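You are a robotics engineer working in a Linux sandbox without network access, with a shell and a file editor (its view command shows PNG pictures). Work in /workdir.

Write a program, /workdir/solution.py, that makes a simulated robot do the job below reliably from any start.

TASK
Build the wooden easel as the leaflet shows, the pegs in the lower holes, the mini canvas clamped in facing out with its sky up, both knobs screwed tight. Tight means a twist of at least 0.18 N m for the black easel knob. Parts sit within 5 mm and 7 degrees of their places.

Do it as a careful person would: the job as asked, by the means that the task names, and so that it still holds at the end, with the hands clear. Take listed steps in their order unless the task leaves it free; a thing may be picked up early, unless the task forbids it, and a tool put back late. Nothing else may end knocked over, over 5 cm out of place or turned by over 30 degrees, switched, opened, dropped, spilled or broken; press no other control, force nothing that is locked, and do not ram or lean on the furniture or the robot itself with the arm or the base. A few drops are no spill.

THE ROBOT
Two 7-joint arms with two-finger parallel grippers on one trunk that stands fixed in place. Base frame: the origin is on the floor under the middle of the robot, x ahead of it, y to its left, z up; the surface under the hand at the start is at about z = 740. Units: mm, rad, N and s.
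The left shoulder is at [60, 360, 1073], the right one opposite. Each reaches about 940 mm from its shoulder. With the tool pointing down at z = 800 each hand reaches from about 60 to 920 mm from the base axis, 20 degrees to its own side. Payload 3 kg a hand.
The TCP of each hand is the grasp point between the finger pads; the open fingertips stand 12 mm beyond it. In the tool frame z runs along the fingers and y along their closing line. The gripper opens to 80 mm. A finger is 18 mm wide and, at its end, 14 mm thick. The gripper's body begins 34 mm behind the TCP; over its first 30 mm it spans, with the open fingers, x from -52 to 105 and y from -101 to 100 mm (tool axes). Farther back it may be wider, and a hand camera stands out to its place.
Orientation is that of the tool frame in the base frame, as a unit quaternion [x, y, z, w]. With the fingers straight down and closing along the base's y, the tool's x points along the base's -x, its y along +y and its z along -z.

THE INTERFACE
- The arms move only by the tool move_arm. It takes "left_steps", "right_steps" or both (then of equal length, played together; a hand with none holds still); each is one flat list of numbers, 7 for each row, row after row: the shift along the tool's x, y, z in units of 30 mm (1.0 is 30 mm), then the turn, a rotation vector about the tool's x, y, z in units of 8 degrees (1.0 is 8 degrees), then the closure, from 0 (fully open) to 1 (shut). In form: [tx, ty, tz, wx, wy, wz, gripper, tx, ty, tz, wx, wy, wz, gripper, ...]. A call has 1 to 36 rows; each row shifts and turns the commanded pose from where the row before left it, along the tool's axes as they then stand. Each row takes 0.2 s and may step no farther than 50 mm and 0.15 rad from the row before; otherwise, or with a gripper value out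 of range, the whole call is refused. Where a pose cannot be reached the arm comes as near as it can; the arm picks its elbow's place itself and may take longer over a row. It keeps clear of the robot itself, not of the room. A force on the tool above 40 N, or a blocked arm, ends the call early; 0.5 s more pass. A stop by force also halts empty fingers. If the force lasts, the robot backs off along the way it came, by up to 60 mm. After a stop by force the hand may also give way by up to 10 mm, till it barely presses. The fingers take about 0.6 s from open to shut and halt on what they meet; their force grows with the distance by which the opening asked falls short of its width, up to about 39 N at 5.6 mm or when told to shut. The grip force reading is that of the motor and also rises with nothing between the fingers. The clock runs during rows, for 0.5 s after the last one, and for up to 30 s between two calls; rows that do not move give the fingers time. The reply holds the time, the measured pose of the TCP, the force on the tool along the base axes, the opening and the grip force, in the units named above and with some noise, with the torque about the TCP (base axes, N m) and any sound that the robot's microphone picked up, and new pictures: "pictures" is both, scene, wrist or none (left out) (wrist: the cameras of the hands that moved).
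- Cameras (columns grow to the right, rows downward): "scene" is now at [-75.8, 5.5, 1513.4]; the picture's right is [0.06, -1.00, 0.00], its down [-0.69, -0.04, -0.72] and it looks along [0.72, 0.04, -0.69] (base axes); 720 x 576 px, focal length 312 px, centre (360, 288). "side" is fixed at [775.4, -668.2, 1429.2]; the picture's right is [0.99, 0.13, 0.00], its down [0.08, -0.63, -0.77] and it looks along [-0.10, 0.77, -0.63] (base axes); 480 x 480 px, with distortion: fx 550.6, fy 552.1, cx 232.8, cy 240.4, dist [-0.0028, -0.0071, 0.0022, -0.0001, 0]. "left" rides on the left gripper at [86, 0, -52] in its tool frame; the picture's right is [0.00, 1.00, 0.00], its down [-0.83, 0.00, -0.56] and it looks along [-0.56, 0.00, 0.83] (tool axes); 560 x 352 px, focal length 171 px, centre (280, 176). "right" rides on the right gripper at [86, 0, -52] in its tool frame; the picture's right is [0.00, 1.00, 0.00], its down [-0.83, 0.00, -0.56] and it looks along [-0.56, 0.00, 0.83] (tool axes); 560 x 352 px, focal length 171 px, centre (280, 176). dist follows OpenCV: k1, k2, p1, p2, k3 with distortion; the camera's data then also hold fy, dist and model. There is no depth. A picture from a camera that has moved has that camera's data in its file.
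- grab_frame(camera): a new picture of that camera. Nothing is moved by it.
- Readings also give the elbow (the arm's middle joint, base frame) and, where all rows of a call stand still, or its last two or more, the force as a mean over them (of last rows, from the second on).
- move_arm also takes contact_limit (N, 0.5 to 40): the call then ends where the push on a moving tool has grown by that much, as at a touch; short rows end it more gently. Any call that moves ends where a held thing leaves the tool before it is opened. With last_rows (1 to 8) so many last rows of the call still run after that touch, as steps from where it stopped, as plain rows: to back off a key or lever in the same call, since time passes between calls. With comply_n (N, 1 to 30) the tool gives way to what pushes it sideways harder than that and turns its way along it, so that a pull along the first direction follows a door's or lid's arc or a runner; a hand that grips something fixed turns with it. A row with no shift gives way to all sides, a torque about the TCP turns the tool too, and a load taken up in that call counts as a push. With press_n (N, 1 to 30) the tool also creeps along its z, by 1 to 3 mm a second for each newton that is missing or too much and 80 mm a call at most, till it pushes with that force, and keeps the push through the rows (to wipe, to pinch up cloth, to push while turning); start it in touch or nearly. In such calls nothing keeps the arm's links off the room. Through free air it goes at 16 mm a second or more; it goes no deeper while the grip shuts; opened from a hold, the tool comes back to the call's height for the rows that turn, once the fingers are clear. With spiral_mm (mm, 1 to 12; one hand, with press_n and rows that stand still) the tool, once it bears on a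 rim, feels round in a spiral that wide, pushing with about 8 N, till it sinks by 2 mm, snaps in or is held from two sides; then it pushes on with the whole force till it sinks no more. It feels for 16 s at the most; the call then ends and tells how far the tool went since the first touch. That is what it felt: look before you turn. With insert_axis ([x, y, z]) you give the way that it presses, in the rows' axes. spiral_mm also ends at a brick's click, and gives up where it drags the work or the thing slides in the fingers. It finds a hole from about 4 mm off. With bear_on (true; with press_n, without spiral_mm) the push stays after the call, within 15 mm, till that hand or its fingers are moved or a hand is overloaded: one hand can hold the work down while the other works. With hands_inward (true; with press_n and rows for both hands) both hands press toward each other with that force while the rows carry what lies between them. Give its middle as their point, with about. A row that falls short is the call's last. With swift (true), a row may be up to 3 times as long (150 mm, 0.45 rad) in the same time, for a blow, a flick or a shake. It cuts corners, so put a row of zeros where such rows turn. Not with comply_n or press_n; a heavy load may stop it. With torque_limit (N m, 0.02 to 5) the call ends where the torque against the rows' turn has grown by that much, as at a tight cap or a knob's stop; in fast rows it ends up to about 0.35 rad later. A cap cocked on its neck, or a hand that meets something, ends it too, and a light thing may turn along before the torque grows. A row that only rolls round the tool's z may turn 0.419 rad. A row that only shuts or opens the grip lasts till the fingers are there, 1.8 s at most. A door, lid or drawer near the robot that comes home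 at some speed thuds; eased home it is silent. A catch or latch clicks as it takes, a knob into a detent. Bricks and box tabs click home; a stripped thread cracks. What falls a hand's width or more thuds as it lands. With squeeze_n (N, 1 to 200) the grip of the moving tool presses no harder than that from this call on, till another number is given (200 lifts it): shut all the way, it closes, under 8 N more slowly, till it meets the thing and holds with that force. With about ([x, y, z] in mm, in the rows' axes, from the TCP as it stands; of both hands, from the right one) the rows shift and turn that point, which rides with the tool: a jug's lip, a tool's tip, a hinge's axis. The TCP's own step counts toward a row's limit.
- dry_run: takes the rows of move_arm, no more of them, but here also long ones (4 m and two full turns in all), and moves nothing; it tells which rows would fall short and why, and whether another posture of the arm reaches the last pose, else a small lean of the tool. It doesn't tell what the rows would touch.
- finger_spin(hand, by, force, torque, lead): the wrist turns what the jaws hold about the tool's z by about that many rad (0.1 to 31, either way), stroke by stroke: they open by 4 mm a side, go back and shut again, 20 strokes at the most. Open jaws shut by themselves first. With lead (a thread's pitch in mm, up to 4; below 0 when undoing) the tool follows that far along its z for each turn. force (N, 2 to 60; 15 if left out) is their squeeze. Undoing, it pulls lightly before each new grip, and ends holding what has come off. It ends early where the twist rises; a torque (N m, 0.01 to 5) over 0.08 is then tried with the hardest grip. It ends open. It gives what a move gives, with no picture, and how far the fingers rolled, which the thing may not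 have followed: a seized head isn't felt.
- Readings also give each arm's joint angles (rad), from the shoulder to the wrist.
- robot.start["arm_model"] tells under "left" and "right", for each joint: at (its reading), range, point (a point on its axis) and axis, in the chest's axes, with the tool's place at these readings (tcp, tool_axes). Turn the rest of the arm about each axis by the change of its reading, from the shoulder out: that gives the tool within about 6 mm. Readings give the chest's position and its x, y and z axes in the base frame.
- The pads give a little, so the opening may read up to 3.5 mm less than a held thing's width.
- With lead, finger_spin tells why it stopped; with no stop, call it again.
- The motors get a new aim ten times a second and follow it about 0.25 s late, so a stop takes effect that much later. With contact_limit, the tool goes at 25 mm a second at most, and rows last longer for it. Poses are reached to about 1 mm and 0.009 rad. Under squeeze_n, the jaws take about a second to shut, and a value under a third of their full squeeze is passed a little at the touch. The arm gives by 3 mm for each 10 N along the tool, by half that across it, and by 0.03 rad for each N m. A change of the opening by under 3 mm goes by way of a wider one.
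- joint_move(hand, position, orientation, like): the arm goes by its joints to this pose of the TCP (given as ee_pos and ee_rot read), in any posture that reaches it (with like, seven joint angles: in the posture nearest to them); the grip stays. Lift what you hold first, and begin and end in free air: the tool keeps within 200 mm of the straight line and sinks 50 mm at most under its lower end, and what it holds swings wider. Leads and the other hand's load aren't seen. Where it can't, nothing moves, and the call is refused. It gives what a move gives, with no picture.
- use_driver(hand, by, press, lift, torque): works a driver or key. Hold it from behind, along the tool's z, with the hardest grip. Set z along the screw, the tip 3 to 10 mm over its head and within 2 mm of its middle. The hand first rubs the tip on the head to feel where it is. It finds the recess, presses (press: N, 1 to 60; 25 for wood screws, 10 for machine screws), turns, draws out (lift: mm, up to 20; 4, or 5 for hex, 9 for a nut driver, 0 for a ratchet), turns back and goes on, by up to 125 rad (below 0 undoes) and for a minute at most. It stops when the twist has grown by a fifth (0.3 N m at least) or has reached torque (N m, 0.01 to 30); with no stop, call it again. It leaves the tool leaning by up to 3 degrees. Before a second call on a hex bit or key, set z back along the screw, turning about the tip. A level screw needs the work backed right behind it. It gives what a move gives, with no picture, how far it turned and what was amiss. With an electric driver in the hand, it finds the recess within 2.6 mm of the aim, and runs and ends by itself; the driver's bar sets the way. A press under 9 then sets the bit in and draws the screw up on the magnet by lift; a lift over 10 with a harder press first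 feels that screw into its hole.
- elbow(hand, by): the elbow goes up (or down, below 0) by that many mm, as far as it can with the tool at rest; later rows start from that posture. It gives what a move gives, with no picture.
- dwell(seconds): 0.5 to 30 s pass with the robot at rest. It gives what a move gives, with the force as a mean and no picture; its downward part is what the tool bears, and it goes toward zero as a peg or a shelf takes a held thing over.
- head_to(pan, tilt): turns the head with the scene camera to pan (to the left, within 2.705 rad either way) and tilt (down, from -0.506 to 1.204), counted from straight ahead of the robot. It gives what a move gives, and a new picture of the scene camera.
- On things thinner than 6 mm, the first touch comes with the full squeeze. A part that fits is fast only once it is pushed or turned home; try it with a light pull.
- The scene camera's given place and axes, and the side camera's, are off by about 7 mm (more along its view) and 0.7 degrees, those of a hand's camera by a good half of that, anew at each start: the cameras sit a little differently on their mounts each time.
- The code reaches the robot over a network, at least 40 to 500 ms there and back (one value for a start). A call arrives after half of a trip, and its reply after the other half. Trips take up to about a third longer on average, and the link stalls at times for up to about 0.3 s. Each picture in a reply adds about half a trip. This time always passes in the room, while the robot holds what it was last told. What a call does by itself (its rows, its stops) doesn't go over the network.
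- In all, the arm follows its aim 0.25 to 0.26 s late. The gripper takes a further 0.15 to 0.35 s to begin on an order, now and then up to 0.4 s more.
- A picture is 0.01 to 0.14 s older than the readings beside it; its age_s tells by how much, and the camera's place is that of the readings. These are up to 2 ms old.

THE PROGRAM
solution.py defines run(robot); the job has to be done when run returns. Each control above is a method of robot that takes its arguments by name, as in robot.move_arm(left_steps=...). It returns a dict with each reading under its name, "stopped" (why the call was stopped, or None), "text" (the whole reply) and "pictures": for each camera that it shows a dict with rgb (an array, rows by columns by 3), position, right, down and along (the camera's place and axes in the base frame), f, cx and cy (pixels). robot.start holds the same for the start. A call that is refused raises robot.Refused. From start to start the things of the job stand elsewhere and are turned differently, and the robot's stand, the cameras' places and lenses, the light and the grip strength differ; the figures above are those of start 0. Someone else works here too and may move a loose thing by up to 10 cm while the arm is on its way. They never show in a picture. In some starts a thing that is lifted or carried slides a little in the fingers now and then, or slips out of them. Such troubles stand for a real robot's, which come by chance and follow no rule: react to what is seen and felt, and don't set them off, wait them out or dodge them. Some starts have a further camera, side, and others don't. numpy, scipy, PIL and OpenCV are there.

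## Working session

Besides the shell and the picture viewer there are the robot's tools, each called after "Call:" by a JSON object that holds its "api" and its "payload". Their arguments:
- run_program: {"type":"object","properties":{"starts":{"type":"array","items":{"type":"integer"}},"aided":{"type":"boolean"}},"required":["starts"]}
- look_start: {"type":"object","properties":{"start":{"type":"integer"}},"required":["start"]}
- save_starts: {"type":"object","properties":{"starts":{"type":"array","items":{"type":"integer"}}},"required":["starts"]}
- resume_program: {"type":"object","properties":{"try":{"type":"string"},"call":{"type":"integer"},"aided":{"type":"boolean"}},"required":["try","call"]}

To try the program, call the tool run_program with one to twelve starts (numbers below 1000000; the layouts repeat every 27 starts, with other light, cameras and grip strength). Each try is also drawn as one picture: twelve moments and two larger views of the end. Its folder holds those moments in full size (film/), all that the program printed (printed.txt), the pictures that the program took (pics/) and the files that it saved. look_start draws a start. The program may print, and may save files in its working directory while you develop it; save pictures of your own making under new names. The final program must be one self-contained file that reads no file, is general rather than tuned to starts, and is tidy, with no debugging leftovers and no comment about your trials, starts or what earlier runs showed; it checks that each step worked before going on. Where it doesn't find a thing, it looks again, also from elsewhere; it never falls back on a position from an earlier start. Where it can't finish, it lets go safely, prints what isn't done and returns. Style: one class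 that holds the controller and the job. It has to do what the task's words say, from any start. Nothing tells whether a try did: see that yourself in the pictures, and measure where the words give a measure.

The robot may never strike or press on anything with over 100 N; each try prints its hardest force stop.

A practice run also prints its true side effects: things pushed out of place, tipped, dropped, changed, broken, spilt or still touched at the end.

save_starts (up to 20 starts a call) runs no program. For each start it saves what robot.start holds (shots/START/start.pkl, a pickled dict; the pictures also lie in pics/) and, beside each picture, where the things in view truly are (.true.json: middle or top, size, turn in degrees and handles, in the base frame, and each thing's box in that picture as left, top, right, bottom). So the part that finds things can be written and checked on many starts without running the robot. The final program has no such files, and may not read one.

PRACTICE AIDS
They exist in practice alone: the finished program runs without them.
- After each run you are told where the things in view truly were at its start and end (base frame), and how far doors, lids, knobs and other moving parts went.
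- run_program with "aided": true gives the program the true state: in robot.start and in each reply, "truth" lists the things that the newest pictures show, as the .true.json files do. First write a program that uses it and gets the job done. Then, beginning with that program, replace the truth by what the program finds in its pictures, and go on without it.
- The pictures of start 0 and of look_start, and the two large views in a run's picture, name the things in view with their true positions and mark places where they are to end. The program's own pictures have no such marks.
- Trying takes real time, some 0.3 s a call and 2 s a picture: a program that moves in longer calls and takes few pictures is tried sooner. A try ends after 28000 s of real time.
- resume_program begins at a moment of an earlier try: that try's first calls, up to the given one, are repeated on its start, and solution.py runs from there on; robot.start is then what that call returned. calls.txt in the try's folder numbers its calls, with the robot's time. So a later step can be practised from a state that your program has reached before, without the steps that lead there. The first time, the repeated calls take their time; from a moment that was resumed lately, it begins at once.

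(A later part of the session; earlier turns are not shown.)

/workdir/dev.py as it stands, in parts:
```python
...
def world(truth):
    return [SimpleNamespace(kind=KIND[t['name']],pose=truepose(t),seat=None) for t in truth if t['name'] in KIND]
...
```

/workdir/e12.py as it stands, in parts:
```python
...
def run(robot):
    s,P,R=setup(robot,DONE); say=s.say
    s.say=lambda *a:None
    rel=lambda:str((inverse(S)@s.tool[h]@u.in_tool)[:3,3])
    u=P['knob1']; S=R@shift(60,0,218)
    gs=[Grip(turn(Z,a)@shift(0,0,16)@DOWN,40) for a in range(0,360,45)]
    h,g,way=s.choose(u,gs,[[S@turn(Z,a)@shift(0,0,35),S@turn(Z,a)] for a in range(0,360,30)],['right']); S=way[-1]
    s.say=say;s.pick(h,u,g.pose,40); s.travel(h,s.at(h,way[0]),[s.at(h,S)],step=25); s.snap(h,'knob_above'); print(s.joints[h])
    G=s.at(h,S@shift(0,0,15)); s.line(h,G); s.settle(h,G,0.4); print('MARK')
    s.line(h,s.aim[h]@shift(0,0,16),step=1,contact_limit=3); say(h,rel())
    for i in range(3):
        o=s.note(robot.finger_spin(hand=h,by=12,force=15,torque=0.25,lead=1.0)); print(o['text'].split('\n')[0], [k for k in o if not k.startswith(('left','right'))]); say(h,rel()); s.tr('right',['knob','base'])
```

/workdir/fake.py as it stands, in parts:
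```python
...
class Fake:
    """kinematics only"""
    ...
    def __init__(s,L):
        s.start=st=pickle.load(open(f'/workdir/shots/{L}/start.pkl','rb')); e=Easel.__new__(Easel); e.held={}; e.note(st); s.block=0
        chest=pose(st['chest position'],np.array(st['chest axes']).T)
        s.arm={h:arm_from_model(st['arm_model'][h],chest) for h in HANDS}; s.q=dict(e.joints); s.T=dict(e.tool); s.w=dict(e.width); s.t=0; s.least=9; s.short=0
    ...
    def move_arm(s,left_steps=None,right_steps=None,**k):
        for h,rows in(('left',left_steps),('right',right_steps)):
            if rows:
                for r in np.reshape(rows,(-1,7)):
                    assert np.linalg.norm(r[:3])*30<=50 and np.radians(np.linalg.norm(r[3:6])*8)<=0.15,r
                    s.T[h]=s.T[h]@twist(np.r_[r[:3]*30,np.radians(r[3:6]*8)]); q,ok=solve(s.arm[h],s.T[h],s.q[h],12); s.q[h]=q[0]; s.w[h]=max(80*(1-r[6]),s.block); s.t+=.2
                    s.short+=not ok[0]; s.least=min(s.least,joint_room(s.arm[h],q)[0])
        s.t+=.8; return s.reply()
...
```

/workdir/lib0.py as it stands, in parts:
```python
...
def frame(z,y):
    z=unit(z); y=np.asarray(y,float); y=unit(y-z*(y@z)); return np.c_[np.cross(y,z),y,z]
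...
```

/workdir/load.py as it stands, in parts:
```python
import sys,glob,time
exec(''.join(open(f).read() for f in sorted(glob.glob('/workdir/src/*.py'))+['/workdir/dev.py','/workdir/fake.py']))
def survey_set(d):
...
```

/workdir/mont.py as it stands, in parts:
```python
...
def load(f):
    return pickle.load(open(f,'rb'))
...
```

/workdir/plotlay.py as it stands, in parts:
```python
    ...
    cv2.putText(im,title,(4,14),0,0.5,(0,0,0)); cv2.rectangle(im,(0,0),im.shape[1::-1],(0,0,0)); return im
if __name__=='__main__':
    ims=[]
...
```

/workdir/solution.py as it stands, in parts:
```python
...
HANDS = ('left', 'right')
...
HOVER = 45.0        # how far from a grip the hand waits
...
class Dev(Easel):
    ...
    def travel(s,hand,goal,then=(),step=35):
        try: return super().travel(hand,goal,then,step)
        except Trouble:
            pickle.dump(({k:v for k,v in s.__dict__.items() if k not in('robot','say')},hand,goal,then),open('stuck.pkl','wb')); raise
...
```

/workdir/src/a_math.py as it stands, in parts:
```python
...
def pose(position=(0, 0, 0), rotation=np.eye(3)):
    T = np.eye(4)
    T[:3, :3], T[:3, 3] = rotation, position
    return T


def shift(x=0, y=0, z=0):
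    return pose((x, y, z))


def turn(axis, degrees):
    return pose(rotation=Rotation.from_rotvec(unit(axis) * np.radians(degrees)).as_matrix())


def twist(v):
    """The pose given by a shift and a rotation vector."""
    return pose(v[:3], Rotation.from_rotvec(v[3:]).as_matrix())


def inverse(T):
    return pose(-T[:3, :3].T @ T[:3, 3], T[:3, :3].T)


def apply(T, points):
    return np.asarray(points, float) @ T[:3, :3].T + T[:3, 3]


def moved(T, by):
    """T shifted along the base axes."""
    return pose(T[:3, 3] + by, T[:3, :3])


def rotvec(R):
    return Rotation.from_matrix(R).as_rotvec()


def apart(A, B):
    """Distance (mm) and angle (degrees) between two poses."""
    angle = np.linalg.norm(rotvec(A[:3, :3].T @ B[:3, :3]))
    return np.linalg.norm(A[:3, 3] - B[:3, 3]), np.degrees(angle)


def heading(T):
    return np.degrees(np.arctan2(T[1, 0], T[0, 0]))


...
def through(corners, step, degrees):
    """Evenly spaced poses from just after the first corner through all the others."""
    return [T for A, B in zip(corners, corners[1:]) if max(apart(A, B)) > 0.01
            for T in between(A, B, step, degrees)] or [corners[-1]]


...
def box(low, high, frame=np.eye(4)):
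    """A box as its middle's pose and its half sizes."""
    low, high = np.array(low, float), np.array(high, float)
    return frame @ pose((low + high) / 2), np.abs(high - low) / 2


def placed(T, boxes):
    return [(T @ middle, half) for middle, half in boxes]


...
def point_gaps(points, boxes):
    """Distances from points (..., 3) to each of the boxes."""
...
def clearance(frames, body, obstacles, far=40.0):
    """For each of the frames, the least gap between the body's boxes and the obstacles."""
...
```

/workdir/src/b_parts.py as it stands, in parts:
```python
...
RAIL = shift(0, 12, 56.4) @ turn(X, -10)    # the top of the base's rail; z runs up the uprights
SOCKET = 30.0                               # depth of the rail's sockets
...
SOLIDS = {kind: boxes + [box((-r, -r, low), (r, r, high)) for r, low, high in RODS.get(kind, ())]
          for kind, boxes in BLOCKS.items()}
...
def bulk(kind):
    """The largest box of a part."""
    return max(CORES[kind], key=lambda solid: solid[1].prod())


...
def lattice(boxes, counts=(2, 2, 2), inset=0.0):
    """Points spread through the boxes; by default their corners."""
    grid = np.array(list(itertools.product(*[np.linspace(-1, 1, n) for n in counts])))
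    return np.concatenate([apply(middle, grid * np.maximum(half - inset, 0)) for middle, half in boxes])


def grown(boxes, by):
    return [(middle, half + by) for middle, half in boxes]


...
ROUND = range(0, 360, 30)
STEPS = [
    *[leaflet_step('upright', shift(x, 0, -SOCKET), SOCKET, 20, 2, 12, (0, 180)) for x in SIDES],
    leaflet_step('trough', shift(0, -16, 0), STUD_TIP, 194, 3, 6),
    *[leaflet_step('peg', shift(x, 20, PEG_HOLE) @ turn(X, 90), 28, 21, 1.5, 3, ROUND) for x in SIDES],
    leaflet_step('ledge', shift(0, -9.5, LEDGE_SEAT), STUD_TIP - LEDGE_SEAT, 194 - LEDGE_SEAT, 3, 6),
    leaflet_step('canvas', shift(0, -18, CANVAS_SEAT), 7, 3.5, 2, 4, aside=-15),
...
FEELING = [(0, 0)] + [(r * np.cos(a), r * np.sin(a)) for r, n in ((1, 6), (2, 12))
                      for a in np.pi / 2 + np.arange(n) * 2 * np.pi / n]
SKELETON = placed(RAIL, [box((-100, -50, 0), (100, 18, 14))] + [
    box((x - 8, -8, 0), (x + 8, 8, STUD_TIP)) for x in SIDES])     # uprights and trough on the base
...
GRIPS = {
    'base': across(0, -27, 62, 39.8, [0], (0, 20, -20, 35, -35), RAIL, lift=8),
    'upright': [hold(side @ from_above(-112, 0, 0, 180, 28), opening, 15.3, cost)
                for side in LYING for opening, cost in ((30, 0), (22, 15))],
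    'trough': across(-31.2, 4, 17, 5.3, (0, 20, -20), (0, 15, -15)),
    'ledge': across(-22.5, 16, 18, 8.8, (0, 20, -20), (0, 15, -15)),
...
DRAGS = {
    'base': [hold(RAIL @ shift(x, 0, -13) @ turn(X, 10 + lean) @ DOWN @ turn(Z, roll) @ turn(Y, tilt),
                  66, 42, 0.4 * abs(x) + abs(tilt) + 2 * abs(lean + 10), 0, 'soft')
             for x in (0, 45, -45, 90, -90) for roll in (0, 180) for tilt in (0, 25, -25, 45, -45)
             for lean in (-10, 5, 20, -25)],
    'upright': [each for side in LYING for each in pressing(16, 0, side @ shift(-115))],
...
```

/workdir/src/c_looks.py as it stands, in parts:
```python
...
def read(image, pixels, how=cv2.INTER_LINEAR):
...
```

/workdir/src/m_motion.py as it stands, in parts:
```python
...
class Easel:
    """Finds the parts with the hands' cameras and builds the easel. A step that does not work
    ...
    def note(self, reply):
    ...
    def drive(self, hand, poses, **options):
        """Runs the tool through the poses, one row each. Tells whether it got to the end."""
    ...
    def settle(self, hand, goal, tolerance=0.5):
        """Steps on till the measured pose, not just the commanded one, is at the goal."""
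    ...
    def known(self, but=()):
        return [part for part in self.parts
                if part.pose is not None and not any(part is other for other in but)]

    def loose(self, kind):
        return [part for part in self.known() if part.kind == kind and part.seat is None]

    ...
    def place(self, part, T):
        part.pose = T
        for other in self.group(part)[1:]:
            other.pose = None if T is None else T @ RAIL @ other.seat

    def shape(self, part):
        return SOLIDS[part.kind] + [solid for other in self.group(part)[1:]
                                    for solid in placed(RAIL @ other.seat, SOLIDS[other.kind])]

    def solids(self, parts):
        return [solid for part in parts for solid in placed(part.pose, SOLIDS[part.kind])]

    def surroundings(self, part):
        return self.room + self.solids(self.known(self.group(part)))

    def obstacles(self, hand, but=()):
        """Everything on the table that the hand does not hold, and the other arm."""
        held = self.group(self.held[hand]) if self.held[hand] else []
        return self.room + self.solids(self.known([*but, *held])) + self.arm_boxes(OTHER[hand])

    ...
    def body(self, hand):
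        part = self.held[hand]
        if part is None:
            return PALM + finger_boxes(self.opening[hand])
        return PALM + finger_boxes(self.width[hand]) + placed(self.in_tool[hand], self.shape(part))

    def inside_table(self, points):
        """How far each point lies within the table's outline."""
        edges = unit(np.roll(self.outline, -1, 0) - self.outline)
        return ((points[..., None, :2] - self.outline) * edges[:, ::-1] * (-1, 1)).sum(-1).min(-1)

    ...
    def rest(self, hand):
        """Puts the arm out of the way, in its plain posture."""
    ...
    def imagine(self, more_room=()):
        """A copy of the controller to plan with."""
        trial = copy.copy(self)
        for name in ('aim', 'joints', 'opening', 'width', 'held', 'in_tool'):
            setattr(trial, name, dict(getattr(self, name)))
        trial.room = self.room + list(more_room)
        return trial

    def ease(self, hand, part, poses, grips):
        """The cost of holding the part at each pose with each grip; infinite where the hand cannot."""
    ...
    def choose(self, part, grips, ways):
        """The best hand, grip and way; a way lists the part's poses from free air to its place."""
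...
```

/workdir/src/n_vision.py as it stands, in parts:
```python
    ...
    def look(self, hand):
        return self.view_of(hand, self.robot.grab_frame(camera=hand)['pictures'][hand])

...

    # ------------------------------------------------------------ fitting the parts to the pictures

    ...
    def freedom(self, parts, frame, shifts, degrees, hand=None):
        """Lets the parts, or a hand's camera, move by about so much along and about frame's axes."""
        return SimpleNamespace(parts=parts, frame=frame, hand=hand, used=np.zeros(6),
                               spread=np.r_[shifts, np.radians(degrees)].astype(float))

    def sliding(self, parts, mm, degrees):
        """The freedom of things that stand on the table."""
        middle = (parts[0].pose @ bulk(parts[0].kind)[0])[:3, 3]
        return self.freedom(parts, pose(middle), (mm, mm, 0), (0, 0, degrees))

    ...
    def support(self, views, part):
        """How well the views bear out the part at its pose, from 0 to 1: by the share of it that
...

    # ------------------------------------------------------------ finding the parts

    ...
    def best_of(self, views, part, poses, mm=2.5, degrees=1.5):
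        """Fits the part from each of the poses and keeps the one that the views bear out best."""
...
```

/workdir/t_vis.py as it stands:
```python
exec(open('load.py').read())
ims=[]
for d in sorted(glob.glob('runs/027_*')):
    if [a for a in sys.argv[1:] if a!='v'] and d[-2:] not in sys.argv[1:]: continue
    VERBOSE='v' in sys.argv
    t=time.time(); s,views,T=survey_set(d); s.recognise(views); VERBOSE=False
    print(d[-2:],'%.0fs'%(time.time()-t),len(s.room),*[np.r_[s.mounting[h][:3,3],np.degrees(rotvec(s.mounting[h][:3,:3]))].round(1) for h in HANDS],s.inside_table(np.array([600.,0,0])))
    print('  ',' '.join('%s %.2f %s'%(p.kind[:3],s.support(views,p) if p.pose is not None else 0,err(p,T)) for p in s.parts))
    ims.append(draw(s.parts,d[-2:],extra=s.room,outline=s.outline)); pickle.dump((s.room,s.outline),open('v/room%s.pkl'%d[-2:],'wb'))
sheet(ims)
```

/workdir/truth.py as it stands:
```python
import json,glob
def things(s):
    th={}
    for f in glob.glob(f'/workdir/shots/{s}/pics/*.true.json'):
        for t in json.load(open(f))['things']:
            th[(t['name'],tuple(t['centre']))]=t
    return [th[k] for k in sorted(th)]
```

```bash
cd /workdir && cat > src/s_job.py <<'EOF'

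    # ------------------------------------------------------------ taking, carrying and letting go

    def confirm(self, hand, part, spread=0):
        """Looks at a loose part and takes up its exact place; spread widens the search (mm)."""
        starts = [moved(part.pose, spread * np.array([x, y, 0])) for x, y in FEELING[:7 if spread else 1]]
        if not self.best_of([self.look(hand)], part, starts, 2.5, 3 if spread else 1.5):
            raise RuntimeError('the %s is not where it was' % part.kind)

    def take(self, plan):
        part, hand, grip = plan.part, plan.hand, plan.grip
        self.opening[hand] = grip.opening
        self.travel(hand, part.pose @ grip.pose @ HOVER, [part.pose @ grip.pose])
        self.confirm(hand, part)
        part.home, at = part.pose, part.pose @ grip.pose
        if grip.mode == 'press':
            self.line(hand, moved(at, 8 * Z))
            if self.line(hand, moved(at, -6 * Z), step=1.5, contact_limit=2):
                raise RuntimeError('the fingers do not feel the %s' % part.kind)
            self.line(hand, moved(self.aim[hand], -5.5 * Z))
        else:
            self.line(hand, at @ shift(z=-32))
            if not self.line(hand, at, step=4, contact_limit=4):
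                raise RuntimeError('the hand meets something on its way to the %s' % part.kind)
            self.settle(hand, at)
            self.fingers(hand, 0, squeeze_n=8 if grip.mode == 'soft' else 200)
            if abs(self.width[hand] - grip.width) > (3 if grip.mode == 'firm' else 9):
                self.fingers(hand, grip.opening)
                raise RuntimeError('the fingers did not close on the %s' % part.kind)
        self.in_tool[hand] = inverse(self.aim[hand]) @ part.pose
        if grip.mode == 'firm':     # the pads centre the part and square it up
            off = inverse(self.tool[hand]) @ at
            self.in_tool[hand] = twist(np.r_[off[:3, 3] * (1, 0, 1), rotvec(off[:3, :3]) * Y]) @ inverse(grip.pose)
        self.held[hand], self.grip[hand] = part, grip
        if grip.lift and not self.line(hand, moved(self.aim[hand], grip.lift * Z), step=8):
            raise RuntimeError('the %s does not lift' % part.kind)

    def holding(self, hand, T):
        """The tool's pose with the held part at T."""
        return T @ inverse(self.in_tool[hand])

    def offset(self, hand, frame):
        return (inverse(frame) @ self.held[hand].pose)[:3, 3]

    def carry(self, hand, poses, then=()):
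        tools = [self.holding(hand, T) for T in (*poses, *then)]
        if self.grip[hand].lift:
            self.travel(hand, tools[0], tools[1:])
        if len(poses) > 1 and not self.drive(hand, through([self.aim[hand], *tools[1:len(poses)]], 8, 4)):
            raise RuntimeError('the %s was stopped on its way' % self.held[hand].kind)

    def bring(self, hand, T):
        self.line(hand, self.holding(hand, T), step=10)
        self.settle(hand, self.holding(hand, T), 0.4)

    def push(self, hand, frame, height, force, step=1.0):
        """Moves the held part along the frame's z to a height, or till it is stopped. Tells how far it got."""
        goal = moved(self.aim[hand], (height - self.offset(hand, frame)[2]) * frame[:3, 2])
        self.line(hand, goal, step, contact_limit=force)
        return self.offset(hand, frame)[2]

    def let_go(self, hand, back=45):
        grip, self.held[hand] = self.grip[hand], None
        if grip.mode == 'press':
            self.line(hand, moved(self.aim[hand], 15 * Z), step=5)
        else:
            self.fingers(hand, grip.opening, squeeze_n=200)
        self.line(hand, self.aim[hand] @ shift(z=-20), step=5)
        self.line(hand, self.aim[hand] @ shift(z=20 - back))

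    def set_down(self, hand, T):
        """Lowers the held part on to the table at T, lets go and looks whether it stays there."""
        part, level = self.held[hand], pose(T[:3, 3])
        if self.grip[hand].lift:
            self.bring(hand, moved(T, 8 * Z))
            height = self.push(hand, level, -6, 1.5 if part.kind == 'peg' else 3)
            if height > 6.5:
                raise RuntimeError('the %s does not reach the table' % part.kind)
        self.let_go(hand, 45 if self.grip[hand].lift else 70)
        self.place(part, T)
        self.confirm(hand, part, 0 if self.grip[hand].lift else 12)

    def relocate(self, plan):
        self.take(plan)
        self.carry(plan.hand, plan.way.poses[:-1], plan.way.poses[-1:])
        self.set_down(plan.hand, plan.way.poses[-1])
        self.rest(plan.hand)

    # ------------------------------------------------------------ making room

    def on_free_table(self, part, poses, gap, more=()):
        """The gap between the part and other things at each pose; 0 where it is too small or off the table."""
        poses = np.array(poses)
        gaps = clearance(poses, self.shape(part), self.surroundings(part) + list(more), 60)
        corners = lattice(SOLIDS[part.kind]) @ poses[:, :3, :3].transpose(0, 2, 1) + poses[:, None, :3, 3]
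        return np.where((gaps >= gap) & (self.inside_table(corners).min(1) > 5), gaps, 0)

    def level_way(self, part, goal, angle, lift, cost):
        """The way that takes the part level over the table, turning by the angle; None if it is not free."""
        middle = (part.pose @ bulk(part.kind)[0])[:3, 3]
        travel = (goal @ bulk(part.kind)[0])[:3, 3] - middle
        poses = [pose(middle + t * travel + lift * Z) @ turn(Z, t * angle) @ pose(-middle) @ part.pose
                 for t in np.linspace(0, 1, 9)]
        gaps = clearance(through(poses, 10, 4), self.shape(part), self.surroundings(part), 10)
        at_start = clearance(poses[0], self.shape(part), self.surroundings(part), 10)[0]
        if gaps.min() < min(8, at_start - 0.5):
            return None
        return SimpleNamespace(poses=poses + [moved(poses[-1], -lift * Z)], cost=cost)

    def grip_cost(self, part, poses, grips):
        """For each of the part's poses, the cost of the best grip with either hand."""
        costs = [self.ease(hand, part, poses, grips) + [grip.cost for grip in grips] for hand in HANDS]
        return np.min(costs, (0, 2))

    def plain_grips(self, part):
        grips = [grip for grip in GRIPS[part.kind] if grip.fits and grip.cost == 0]
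        return [grip for grip in grips if (part.pose @ grip.pose)[2, 2] < -0.5][::len(grips) // 8 + 1]

    def spots(self, part, keep_out):
        """Ways to free places on the table from which the part can be taken easily."""
        middle = (part.pose @ bulk(part.kind)[0])[:3, 3]
        level = pose(-middle) @ part.pose
        level = moved(level, (TABLE - apply(level, lattice(SOLIDS[part.kind]))[:, 2].min()) * Z)
        level = turn(Z, -np.degrees(np.arctan2(*(level @ bulk(part.kind)[0])[1::-1, bulk(part.kind)[1].argmax()]))) @ level
        angles = [0] if part.kind in HALOS else [0, 90, 180, 270]
        poses = np.array([shift(x, y) @ turn(Z, angle) @ level for x in range(540, 801, 30)
                          for y in range(-560, 661, 30) for angle in angles])
        gaps = self.on_free_table(part, poses, 20, keep_out)
        middles = (poses @ bulk(part.kind)[0])[:, :3, 3]
        costs = (0.05 * np.linalg.norm(middles - middle, axis=1) - gaps
                 + 0.5 * np.maximum(60 - self.inside_table(middles), 0) + 0.1 * np.maximum(middles[:, 0] - 680, 0))
        best = [i for i in np.argsort(costs) if gaps[i]][:120:2]
        if not best:
            return []
        costs = costs[best] + self.imagine(self.future()).grip_cost(part, poses[best], self.plain_grips(part))
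        return [SimpleNamespace(poses=[moved(T, 45 * Z), T], cost=costs[i] - costs.min())
                for i in np.argsort(costs)[:10] if costs[i] < np.inf
                for T in [poses[best[i]] @ turn(Z, angle) for angle in (ROUND if part.kind in HALOS else [0])]]

    def draw_near(self, part):
        """Slides a part that the fingers cannot get at to where they can."""
        ways = []
        for distance, angle in itertools.product((30, 60, 100, 150, 200), ROUND):
            goal = moved(part.pose, apply(turn(Z, angle), distance * X))
            if self.on_free_table(part, [goal], 15)[0]:
                ways.append(self.level_way(part, goal, 0, 0, 0.1 * distance))
        ways = [way for way in ways if way]
        if ways:
            costs = self.grip_cost(part, [way.poses[-1] for way in ways], self.plain_grips(part))
            ways = [SimpleNamespace(poses=way.poses, cost=way.cost + cost)
                    for way, cost in zip(ways, costs) if cost < np.inf]
        plan = self.choose(part, DRAGS.get(part.kind), ways)
        if plan is None:
            raise RuntimeError('no hand gets at the %s' % part.kind)
        self.relocate(plan)

    def put_aside(self, part, keep_out):
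        """Moves the part to a free place. Tells whether a hand could get at it."""
        plan = self.choose(part, GRIPS[part.kind], self.spots(part, keep_out))
        if plan:
            self.relocate(plan)
        return bool(plan)

    def future(self):
        """The room that the easel will take."""
        return placed(self.site, SOLIDS['base'] + SKELETON)

    def corridor(self):
        """The room that the base needs on its way to the site, and the hands around it there."""
        stations = np.linspace(self.base.pose[:3, 3], self.site[:3, 3], 4)
        sweep = [box((-r, -s, 0), (r, s, 60), pose(at)) for at in stations for r, s in ((145, 85), (85, 145), (120, 120))]
        return sweep * (apart(self.base.pose, self.site)[0] > 40) + [box((-150, -140, 0), (150, 110, 300), self.site)]

    def choose_site(self):
        """A place near the robot where both hands can work on the easel, its front to the robot."""
        others = [part for part in self.known(self.group(self.base)) if part.kind not in ('upright', 'peg')]
        sites = np.array([shift(x, y, TABLE) @ turn(Z, -90) for x in range(610, 681, 10) for y in range(-60, 101, 10)])
        gaps = clearance(sites, SOLIDS['base'], self.room + self.solids(others), 45)
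        margins = np.array([self.inside_table(apply(T, lattice(SOLIDS['base']))).min() for T in sites])
        costs = 0.5 * sites[:, 0, 3] + 0.15 * np.abs(sites[:, 1, 3]) - gaps + 1000 * ((gaps < 10) | (margins < 6))
        self.site = sites[np.argmin(costs)]

    def clear_site(self):
        self.choose_site()
        for _ in range(8):
            corridor = self.corridor()
            in_way = [part for kind in ('peg', 'upright') for part in self.loose(kind)
                      if clearance(part.pose, SOLIDS[part.kind], corridor)[0] < 0]
            if not any(self.put_aside(part, corridor) for part in in_way):
                stuck = [part for part in in_way if part.kind == 'upright']
                if not stuck:
                    return
                self.draw_near(stuck[0])

    def set_base(self):
        """Brings the base to the site, if need be in several moves."""
        base = self.base
        for _ in range(6):
            self.clear_site()
            distance, angle = apart(base.pose, self.site)
            if distance < 20 and angle < 4:
                return
            angle = (heading(self.site) - heading(base.pose) + 180) % 360 - 180
            angles = [angle] + [angle - np.copysign(360, angle)] * int(abs(angle) > 120)
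            ways = {'carry': [], 'drag': []}
            for whole, share, turned in itertools.product(angles, (1, 0.75, 0.5, 0.3), (1, 0.7, 0.4, 0)):
                goal = moved(base.pose, share * (self.site - base.pose)[:3, 3]) @ turn(Z, turned * whole)
                cost = (1 - share) * distance + (1 - turned) * abs(whole) + 80 * (share * turned < 1)
                if self.on_free_table(base, [goal], 8)[0]:
                    lifted = (self.level_way(base, goal, turned * whole, lift, cost + lift) for lift in (12, 35, 65))
                    ways['carry'].append(next(filter(None, lifted), None))
                    ways['drag'].append(self.level_way(base, goal, turned * whole, 0, cost))
            plan = (self.choose(base, GRIPS['base'], list(filter(None, ways['carry'])))
                    or self.choose(base, DRAGS['base'], list(filter(None, ways['drag']))))
            if plan is None:
                break
            self.relocate(plan)
        raise RuntimeError('the base cannot be brought near')

    def gather_pegs(self):
        """Brings forward the pegs that could not be reached past the erected easel."""
        step = next(step for step in STEPS if step.kind == 'peg')
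        for peg in self.loose('peg'):
            plan = self.imagine(placed(self.base.pose, SKELETON)).plan_step(step, [peg])
            if plan and plan.grip.cost <= 30 or self.put_aside(peg, self.corridor()) or plan:
                continue
            self.reach_past_canvas(peg)

    def reach_past_canvas(self, peg):
        """Stands the canvas on the table for a while, to get at a peg that is behind it."""
        canvas = self.loose('canvas')[0]
        home = canvas.pose
        shoulder = self.arm['right' if peg.pose[1, 3] < 0 else 'left'].points[1]
        reach = [box((-70, -70, 0), (70, 70, 200), pose(at * (1, 1, 0) + TABLE * Z))
                 for at in np.linspace(peg.pose[:3, 3], shoulder, 12)[:4]]
        if not self.put_aside(canvas, reach + grown(self.future(), 10)):
            raise RuntimeError('no hand gets at a peg')
        moved_peg = self.put_aside(peg, self.corridor() + grown(placed(home, SOLIDS['canvas']), 30))
        plan = self.choose(canvas, GRIPS['canvas'], [SimpleNamespace(poses=[moved(home, 45 * Z), home], cost=0)])
        if plan:
            self.relocate(plan)
        if not moved_peg:
            raise RuntimeError('no hand gets at a peg')

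    # ------------------------------------------------------------ fitting the parts

    def rail(self):
        return self.base.pose @ RAIL

    def uprights(self):
        return [part for part in self.group(self.base) if part.kind == 'upright']

    def plan_step(self, step, parts):
        seat = self.rail() @ step.seat
        above = shift(0, step.aside, step.top + 16)
        ways = [SimpleNamespace(poses=[seat @ above @ turn(Z, angle), seat @ turn(Z, angle)], cost=0, turn=angle)
                for angle in step.turns]
        grips = [grip for grip in GRIPS[step.kind] if grip.fits]
        return next(filter(None, (self.choose(part, grips, ways) for part in parts)), None)

    def inspect(self, hand, *more):
        """Looks how the easel stands, and fits the further freedoms from the same picture."""
        view, group = self.look(hand), self.group(self.base)
        easel = self.sliding(group, 1.5, 0.7)
        leans = [self.freedom([part], part.pose @ shift(z=SOCKET / 2), (0, 0, 0), (0.5, 0.5, 0))
                 for part in self.uprights()]
        camera = self.freedom([], None, (0.5, 0.5, 0.5), (0.1, 0.1, 0.1), hand)
        self.fit([view], [easel, camera, *leans, *more], scan=[easel, *more])
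        for part in group[1:]:
            part.seat = inverse(self.rail()) @ part.pose
        if max(self.support([view], part) for part in group) < FOUND:
            self.place(self.base, None)
            raise RuntimeError('the easel is not where it was')
        return view

    def opening_for(self, step):
        """The step's seat, set off by as much as the uprights lean where the part meets them."""
        rail, x = self.rail(), step.seat[0, 3]
        if step.kind == 'upright':
            return rail @ step.seat
        height = apply(step.seat, step.gate * Z)[2]
        tops = np.array(sorted(apply(part.seat, (SOCKET + height) * Z).tolist() for part in self.uprights()))
        share = 0.5 + x / 120
        off = (1 - share) * tops[0] + share * tops[1] - (x, 0, height)
        across = tops[1] - tops[0]
        return rail @ shift(*off[:2]) @ turn(Z, np.degrees(np.arctan2(across[1], across[0])) * (x == 0)) @ step.seat

    def thread(self, hand, step, angle):
        """Feels for the opening and pushes the held part home. Tells whether it got there."""
        mouth, seat = self.opening_for(step), self.rail() @ step.seat
        gate = step.gate
        if step.kind == 'knob':     # its way is short, so the stud's tip is felt first
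            self.bring(hand, mouth @ shift(4.5, 0, step.top + 5) @ turn(Z, angle))
            gate += self.push(hand, mouth, step.gate - 2, 2) - step.top
            self.push(hand, mouth, step.top + 5, 8, 4)
        for x, y in step.feel * np.array(FEELING):
            self.bring(hand, mouth @ shift(x, y, step.top + 4) @ turn(Z, angle))
            if self.push(hand, mouth, gate - 3, 3, 1 if step.top - gate < 10 else 2) < gate:
                break
            self.push(hand, mouth, step.top + 4, 8, 4)
        else:
            return False
        if step.kind == 'knob':
            return self.screw(hand)
        if gate > 60:       # the uprights guide it from here
            self.line(hand, self.holding(hand, seat @ shift(z=8)), step=5, contact_limit=step.force)
        for force in (1, 1.6, 2.4):
            if self.push(hand, seat, -5, force * step.force, 1.5) < 3.5:
                return True
            self.push(hand, seat, self.offset(hand, seat)[2] + 2, 8)
        return False

    def plug(self, hand, step, angle):
        """Sets an upright into its socket: one corner first, then straightened against two walls."""
        socket = self.rail() @ step.seat @ shift(z=SOCKET) @ turn(Z, angle)
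        toward = np.sign(apply(self.in_tool[hand], [X, Y])[:, 2] - self.in_tool[hand][2, 3] + 1e-3)
        side = -toward * (1, 1) if abs(self.in_tool[hand][2, 0]) > 0.5 else -toward

        def corner_at(inward, height, lean, **options):
            T = socket @ pose((*side * inward, height)) @ turn((-side[1], side[0], 0), lean) @ pose((*-8 * side, 0))
            self.line(hand, self.holding(hand, T), **options)
            return apply(inverse(socket) @ self.held[hand].pose, (*8 * side, 0))

        corner_at(4.5, 4, 12)
        corner = corner_at(4.5, -5, 12, step=2, contact_limit=2)
        corner_at(10, corner[2] - 0.5, 12, step=2)
        corner = corner_at(10, corner[2] - 6, 12, step=2, contact_limit=3)
        corner_at(corner[:2] * side, corner[2] - 1.5, 0, step=3, degrees=2)
        return corner_at(8.3, -SOCKET - 7, 0, step=3, contact_limit=step.force)[2] < 4 - SOCKET

    def screw(self, hand):
        """Turns the knob down its stud till it is tight."""
        part, self.held[hand] = self.held[hand], None
        self.place(part, None)
        for _ in range(4):
            reply = self.note(self.robot.finger_spin(hand=hand, by=16, force=15, torque=0.25, lead=1.0))
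            self.aim[hand] = self.tool[hand]
            if 'torque asked for' in (reply['stopped'] or ''):
                return True
        raise RuntimeError('the knob does not come tight')

    def fit_part(self, step):
        """One step of the leaflet: fetches a part, fits it and looks whether it sits."""
        if any(part.seat is not None and part.step is step for part in self.parts):
            return
        for _ in range(3):
            parts = self.loose(step.kind)
            if not parts:
                raise RuntimeError('the %s is not to be seen' % step.kind)
            plan = self.plan_step(step, parts)
            if plan:
                break
            if step.kind in DRAGS or not self.put_aside(parts[0], self.corridor()):
                self.draw_near(parts[0])
        else:
            raise RuntimeError('the %s cannot be brought to its place' % step.kind)
        part, hand = plan.part, plan.hand
        self.take(plan)
        self.carry(hand, plan.way.poses[:1], plan.way.poses[1:])
        for _ in range(3):
            self.inspect(hand, self.freedom([part], self.tool[hand], (1.2, 0.1, 1.2), (0.2, 1, 0.2)))
            self.in_tool[hand] = inverse(self.tool[hand]) @ part.pose
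            if (self.plug if step.kind == 'upright' else self.thread)(hand, step, plan.way.turn):
                break
            self.push(hand, self.rail() @ step.seat, step.top + 10, 15, 4)
            self.bring(hand, plan.way.poses[0])
        else:
            raise RuntimeError('the %s does not go in' % step.kind)
        self.let_go(hand)
        part.seat, part.step = step.seat, step
        self.place(self.base, self.base.pose)
        self.check_seat(hand, part)
        self.rest(hand)

    def check_seat(self, hand, part):
        view = self.inspect(hand, self.freedom([part], part.pose, (0.3, 0.3, 2), (0.3, 0.3, 0.3)))
        if self.support([view], part) < FOUND or apart(part.seat, part.step.seat)[0] > 4.5:
            part.seat = part.pose = None
            raise RuntimeError('the %s does not sit in its place' % part.kind)

    # ------------------------------------------------------------ the job

    def find_parts(self):
        if not self.surveys:
            self.survey()
        missing = [part.kind for part in self.parts if part.pose is None and part.kind not in FIXTURES]
        if missing:
            raise RuntimeError('not to be seen: ' + ', '.join(missing))

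    def clear_hands(self):
        """Puts back what a hand still holds, and takes the arms out of the way."""
        for hand in sorted(HANDS, key=lambda hand: self.tool[hand][0, 3], reverse=True):
            self.aim[hand] = self.tool[hand]
            part = self.held[hand]
            if part and self.grip[hand].lift:
                self.carry(hand, [moved(part.home, 45 * Z)], [part.home])
                self.set_down(hand, part.home)
            elif part:
                self.let_go(hand)
            elif clearance(self.tool[hand], self.body(hand), self.obstacles(hand) + TABLETOP)[0] < 15:
                self.line(hand, self.aim[hand] @ HOVER, step=5, contact_limit=8)
            self.rest(hand)

    def attempt(self, action, *arguments):
        try:
            action(*arguments)
        except (RuntimeError, self.robot.Refused) as trouble:
            print('Trouble:', trouble)
            return False
        return True

    def run(self):
        tasks = [('finding the parts', self.find_parts), ('setting up the base', self.set_base),
                 ('gathering the pegs', self.gather_pegs)]
        tasks += [('fitting the ' + step.kind, self.fit_part, step) for step in STEPS]
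        for i, (_, *task) in enumerate(tasks):
            for _ in range(5):
                if self.attempt(*task):
                    break
                any(self.attempt(self.clear_hands) for _ in range(3))
                self.attempt(self.survey)
            else:
                print('Not done:', ', '.join(task[0] for task in tasks[i:]))
                return
        print('The easel is built.')


def run(robot):
    Easel(robot).run()
EOF
cat > t_plan.py <<'EOF'
exec(open('load.py').read())
from truth import things
import traceback
class Sim(Easel):
    def __init__(s,L):
        super().__init__(Fake(L)); s.L=L; s.T=world(things(L)); s.log=[]
        if not any(t.kind=='stand' for t in s.T):
            c=[t for t in s.T if t.kind=='canvas'][0]; s.T.append(SimpleNamespace(kind='stand',pose=moved(c.pose,-12*Z)))
    def survey(s):
        if s.surveys: raise SystemError
        s.surveys=1; T=list(s.T)
        for p in s.parts:
            i=[t.kind for t in T].index(p.kind); p.pose=T.pop(i).pose
            if p.kind in('peg','knob'): p.pose[:3,:3]=np.eye(3)
        src={9:36,12:39,14:41,17:44,22:49,23:50,1:55,2:56,7:61}.get(s.L,61)
        s.room,s.outline=pickle.load(open('v/room%d.pkl'%src,'rb'))
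        s.room=[b for b in s.room if point_gaps(lattice(s.solids(s.parts),(3,3,2)),[b]).min()>12]
        s.rest('right'); s.rest('left')
    def confirm(s,*a): pass
    def inspect(s,*a): pass
    def check_seat(s,*a): pass
    def screw(s,hand): s.held[hand]=None; return True
    def fingers(s,hand,opening,**k):
        s.robot.block=s.want if opening==0 else 0; super().fingers(hand,opening,**k)
    def line(s,hand,goal,step=20,degrees=5,**k):
        return super().line(hand,goal,step,degrees,**k) and k.get('contact_limit')!=2
    def push(s,hand,frame,height,force,step=1): 
        s.line(hand,moved(s.aim[hand],(max(height,0)-s.offset(hand,frame)[2])*frame[:3,2]),10); return s.offset(hand,frame)[2]-(1.0 if force==3 else 0)+6*(force==2)
    def take(s,plan):
        s.want=plan.grip.width; g=plan.grip; e=plan.way.poses[-1]@bulk(plan.part.kind)[0]
        s.log.append('%s%s%s%d'%(plan.part.kind[:3],plan.hand[0].upper(),'' if g.mode=='firm' else g.mode[0],g.cost)+('' if hasattr(plan.way,'turn') else '>%d,%d,%d'%(*e[:2,3],heading(e)) ))
        super().take(plan)
    def attempt(s,action,*a): action(*a); return True
if __name__=='__main__':
  for L in map(int,sys.argv[1:]):
    t=time.time(); s=Sim(L); out='ok'
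    try: 
        import io,contextlib
        with contextlib.redirect_stdout(io.StringIO()): s.run()
    except RuntimeError as e:
        out='FAIL %s @%s'%(e,'>'.join(f.name for f in traceback.extract_tb(e.__traceback__)[3:])); pickle.dump(s.__dict__,open('v/fail%d.pkl'%L,'wb'))
    print(L,out,'cpu %.0f t %.0f short %d room %.2f'%(time.time()-t,s.robot.t,s.robot.short,s.robot.least),' '.join(s.log),flush=True)
EOF
python - <<'EOF'
p='/workdir/fake.py'; s=open(p).read()
s=s.replace("e=Easel.__new__(Easel); e.note(st)","e=Easel.__new__(Easel); e.held={}; e.note(st); s.block=0").replace("s.w[h]=80*(1-r[6])","s.w[h]=max(80*(1-r[6]),s.block)")
open(p,'w').write(s)
EOF
export OMP_NUM_THREADS=1 OPENBLAS_NUM_THREADS=1; time python t_plan.py 0
```

```text
Traceback (most recent call last):
  File "/workdir/t_plan.py", line 39, in <module>
    with contextlib.redirect_stdout(io.StringIO()): s.run()
                                                    ~~~~~^^
  File "<string>", line 1591, in run
  File "/workdir/t_plan.py", line 33, in attempt
    def attempt(s,action,*a): action(*a); return True
                              ~~~~~~^^^^
  File "<string>", line 1372, in set_base
  File "<string>", line 1359, in clear_site
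  File "<string>", line 1345, in corridor
TypeError: can't multiply sequence by non-int of type 'numpy.bool'

real	0m1.043s
user	0m0.865s
sys	0m0.082s
```

```bash
cd /workdir; sed -i 's/return sweep \* (apart/return sweep * int(apart/' src/s_job.py; export OMP_NUM_THREADS=1 OPENBLAS_NUM_THREADS=1; time python t_plan.py 0 2>&1 | tail -8
```

```text
0 FAIL the peg cannot be brought to its place @fit_part cpu 146 t 350 short 0 room 0.15 pegR0>570,-350,0 uprL0>660,520,180 uprL0>660,580,180 basLs30>610,40,-89 pegR0>570,-350,0 pegR0>720,-410,29 uprL0 uprL0 troL0 pegR0>570,-350,0 pegR0>570,-350,0 pegR0>570,-350,0
real	2m26.739s
user	2m3.428s
sys	0m22.946s
```

```bash
cd /workdir && cat > t_dbg.py <<'EOF'
import sys
__name__='x'
exec(open('t_plan.py').read())
import __main__; __main__.Fake=Fake
s=Sim.__new__(Sim); s.__dict__=pickle.load(open('v/fail%s.pkl'%sys.argv[1],'rb')); s.base=s.parts[0]
EOF
cat > /tmp/d1.py <<'EOF'
exec(open('t_dbg.py').read())
import cProfile,pstats
step=STEPS[3]; p=s.loose('peg')[0]; seat=s.rail()@step.seat
G=GRIPS['peg']; pr=cProfile.Profile(); pr.enable()
for h in HANDS:
    t=s.ease(h,p,[p.pose],G)[0]+[g.cost for g in G]; b=np.argsort(t)[:10]; print(h,t[b],b)
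print(s.ease('right',p,[seat@turn(Z,a) for a in ROUND],[G[i] for i in b]))
print(s.plan_step(step,[p]))
pr.disable(); pstats.Stats(pr).sort_stats('tottime').print_stats(8)
EOF
export OMP_NUM_THREADS=1 OPENBLAS_NUM_THREADS=1; python /tmp/d1.py 0 | cut -c1-150
```

```text
left [48.  48.3 49.6 49.7 57.4 62.6 67.1 80.8 95.   inf] [131  36  28 123 149  44 139 118 119   8]
right [ 0.  0.  0.  0.  0. 15. 15. 15. 15. 15.] [48 56 40 32 64 34 50 42 57 49]
[[24.   inf  inf  inf  inf  inf 24.   inf  inf  inf]
 [ inf  inf  inf  inf 24.   inf  inf  inf  inf  inf]
 [ inf  inf  inf  inf  inf  inf  inf  inf  inf  inf]
 [ inf  inf  inf  inf  inf  inf  inf  inf  inf  inf]
 [ inf  inf  inf  inf  inf  inf  inf  inf  inf  inf]
 [ inf  inf  inf  inf  inf  inf  inf  inf  inf  inf]
 [ inf  inf  inf  inf  inf  inf  inf  inf  inf 26.5]
 [ inf  inf  inf  inf  inf  inf  inf  inf  inf  inf]
 [ inf  inf  inf  inf  inf  inf  inf  inf  inf  inf]
 [ inf  inf  inf  inf  inf  inf  inf  inf  inf  inf]
 [ inf  inf  inf  inf  inf  inf  inf  inf  inf  inf]
 [ inf  inf  inf 24.   inf 24.   inf  inf  inf  inf]]
None
         3174654 function calls (3174474 primitive calls) in 10.563 seconds

   Ordered by: internal time
   List reduced from 242 to 8 due to restriction <8>

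   ncalls  tottime  percall  cumtime  percall filename:lineno(function)
    93477    3.341    0.000    3.341    0.000 {method 'reduce' of 'numpy.ufunc' objects}
      575    0.970    0.002    4.370    0.008 <string>:110(point_gaps)
     8682    0.935    0.000    0.998    0.000 <string>:146(forward)
    15381    0.600    0.000    2.238    0.000 <string>:51(rotvec)
     1563    0.600    0.000    4.470    0.003 <string>:170(solve)
```

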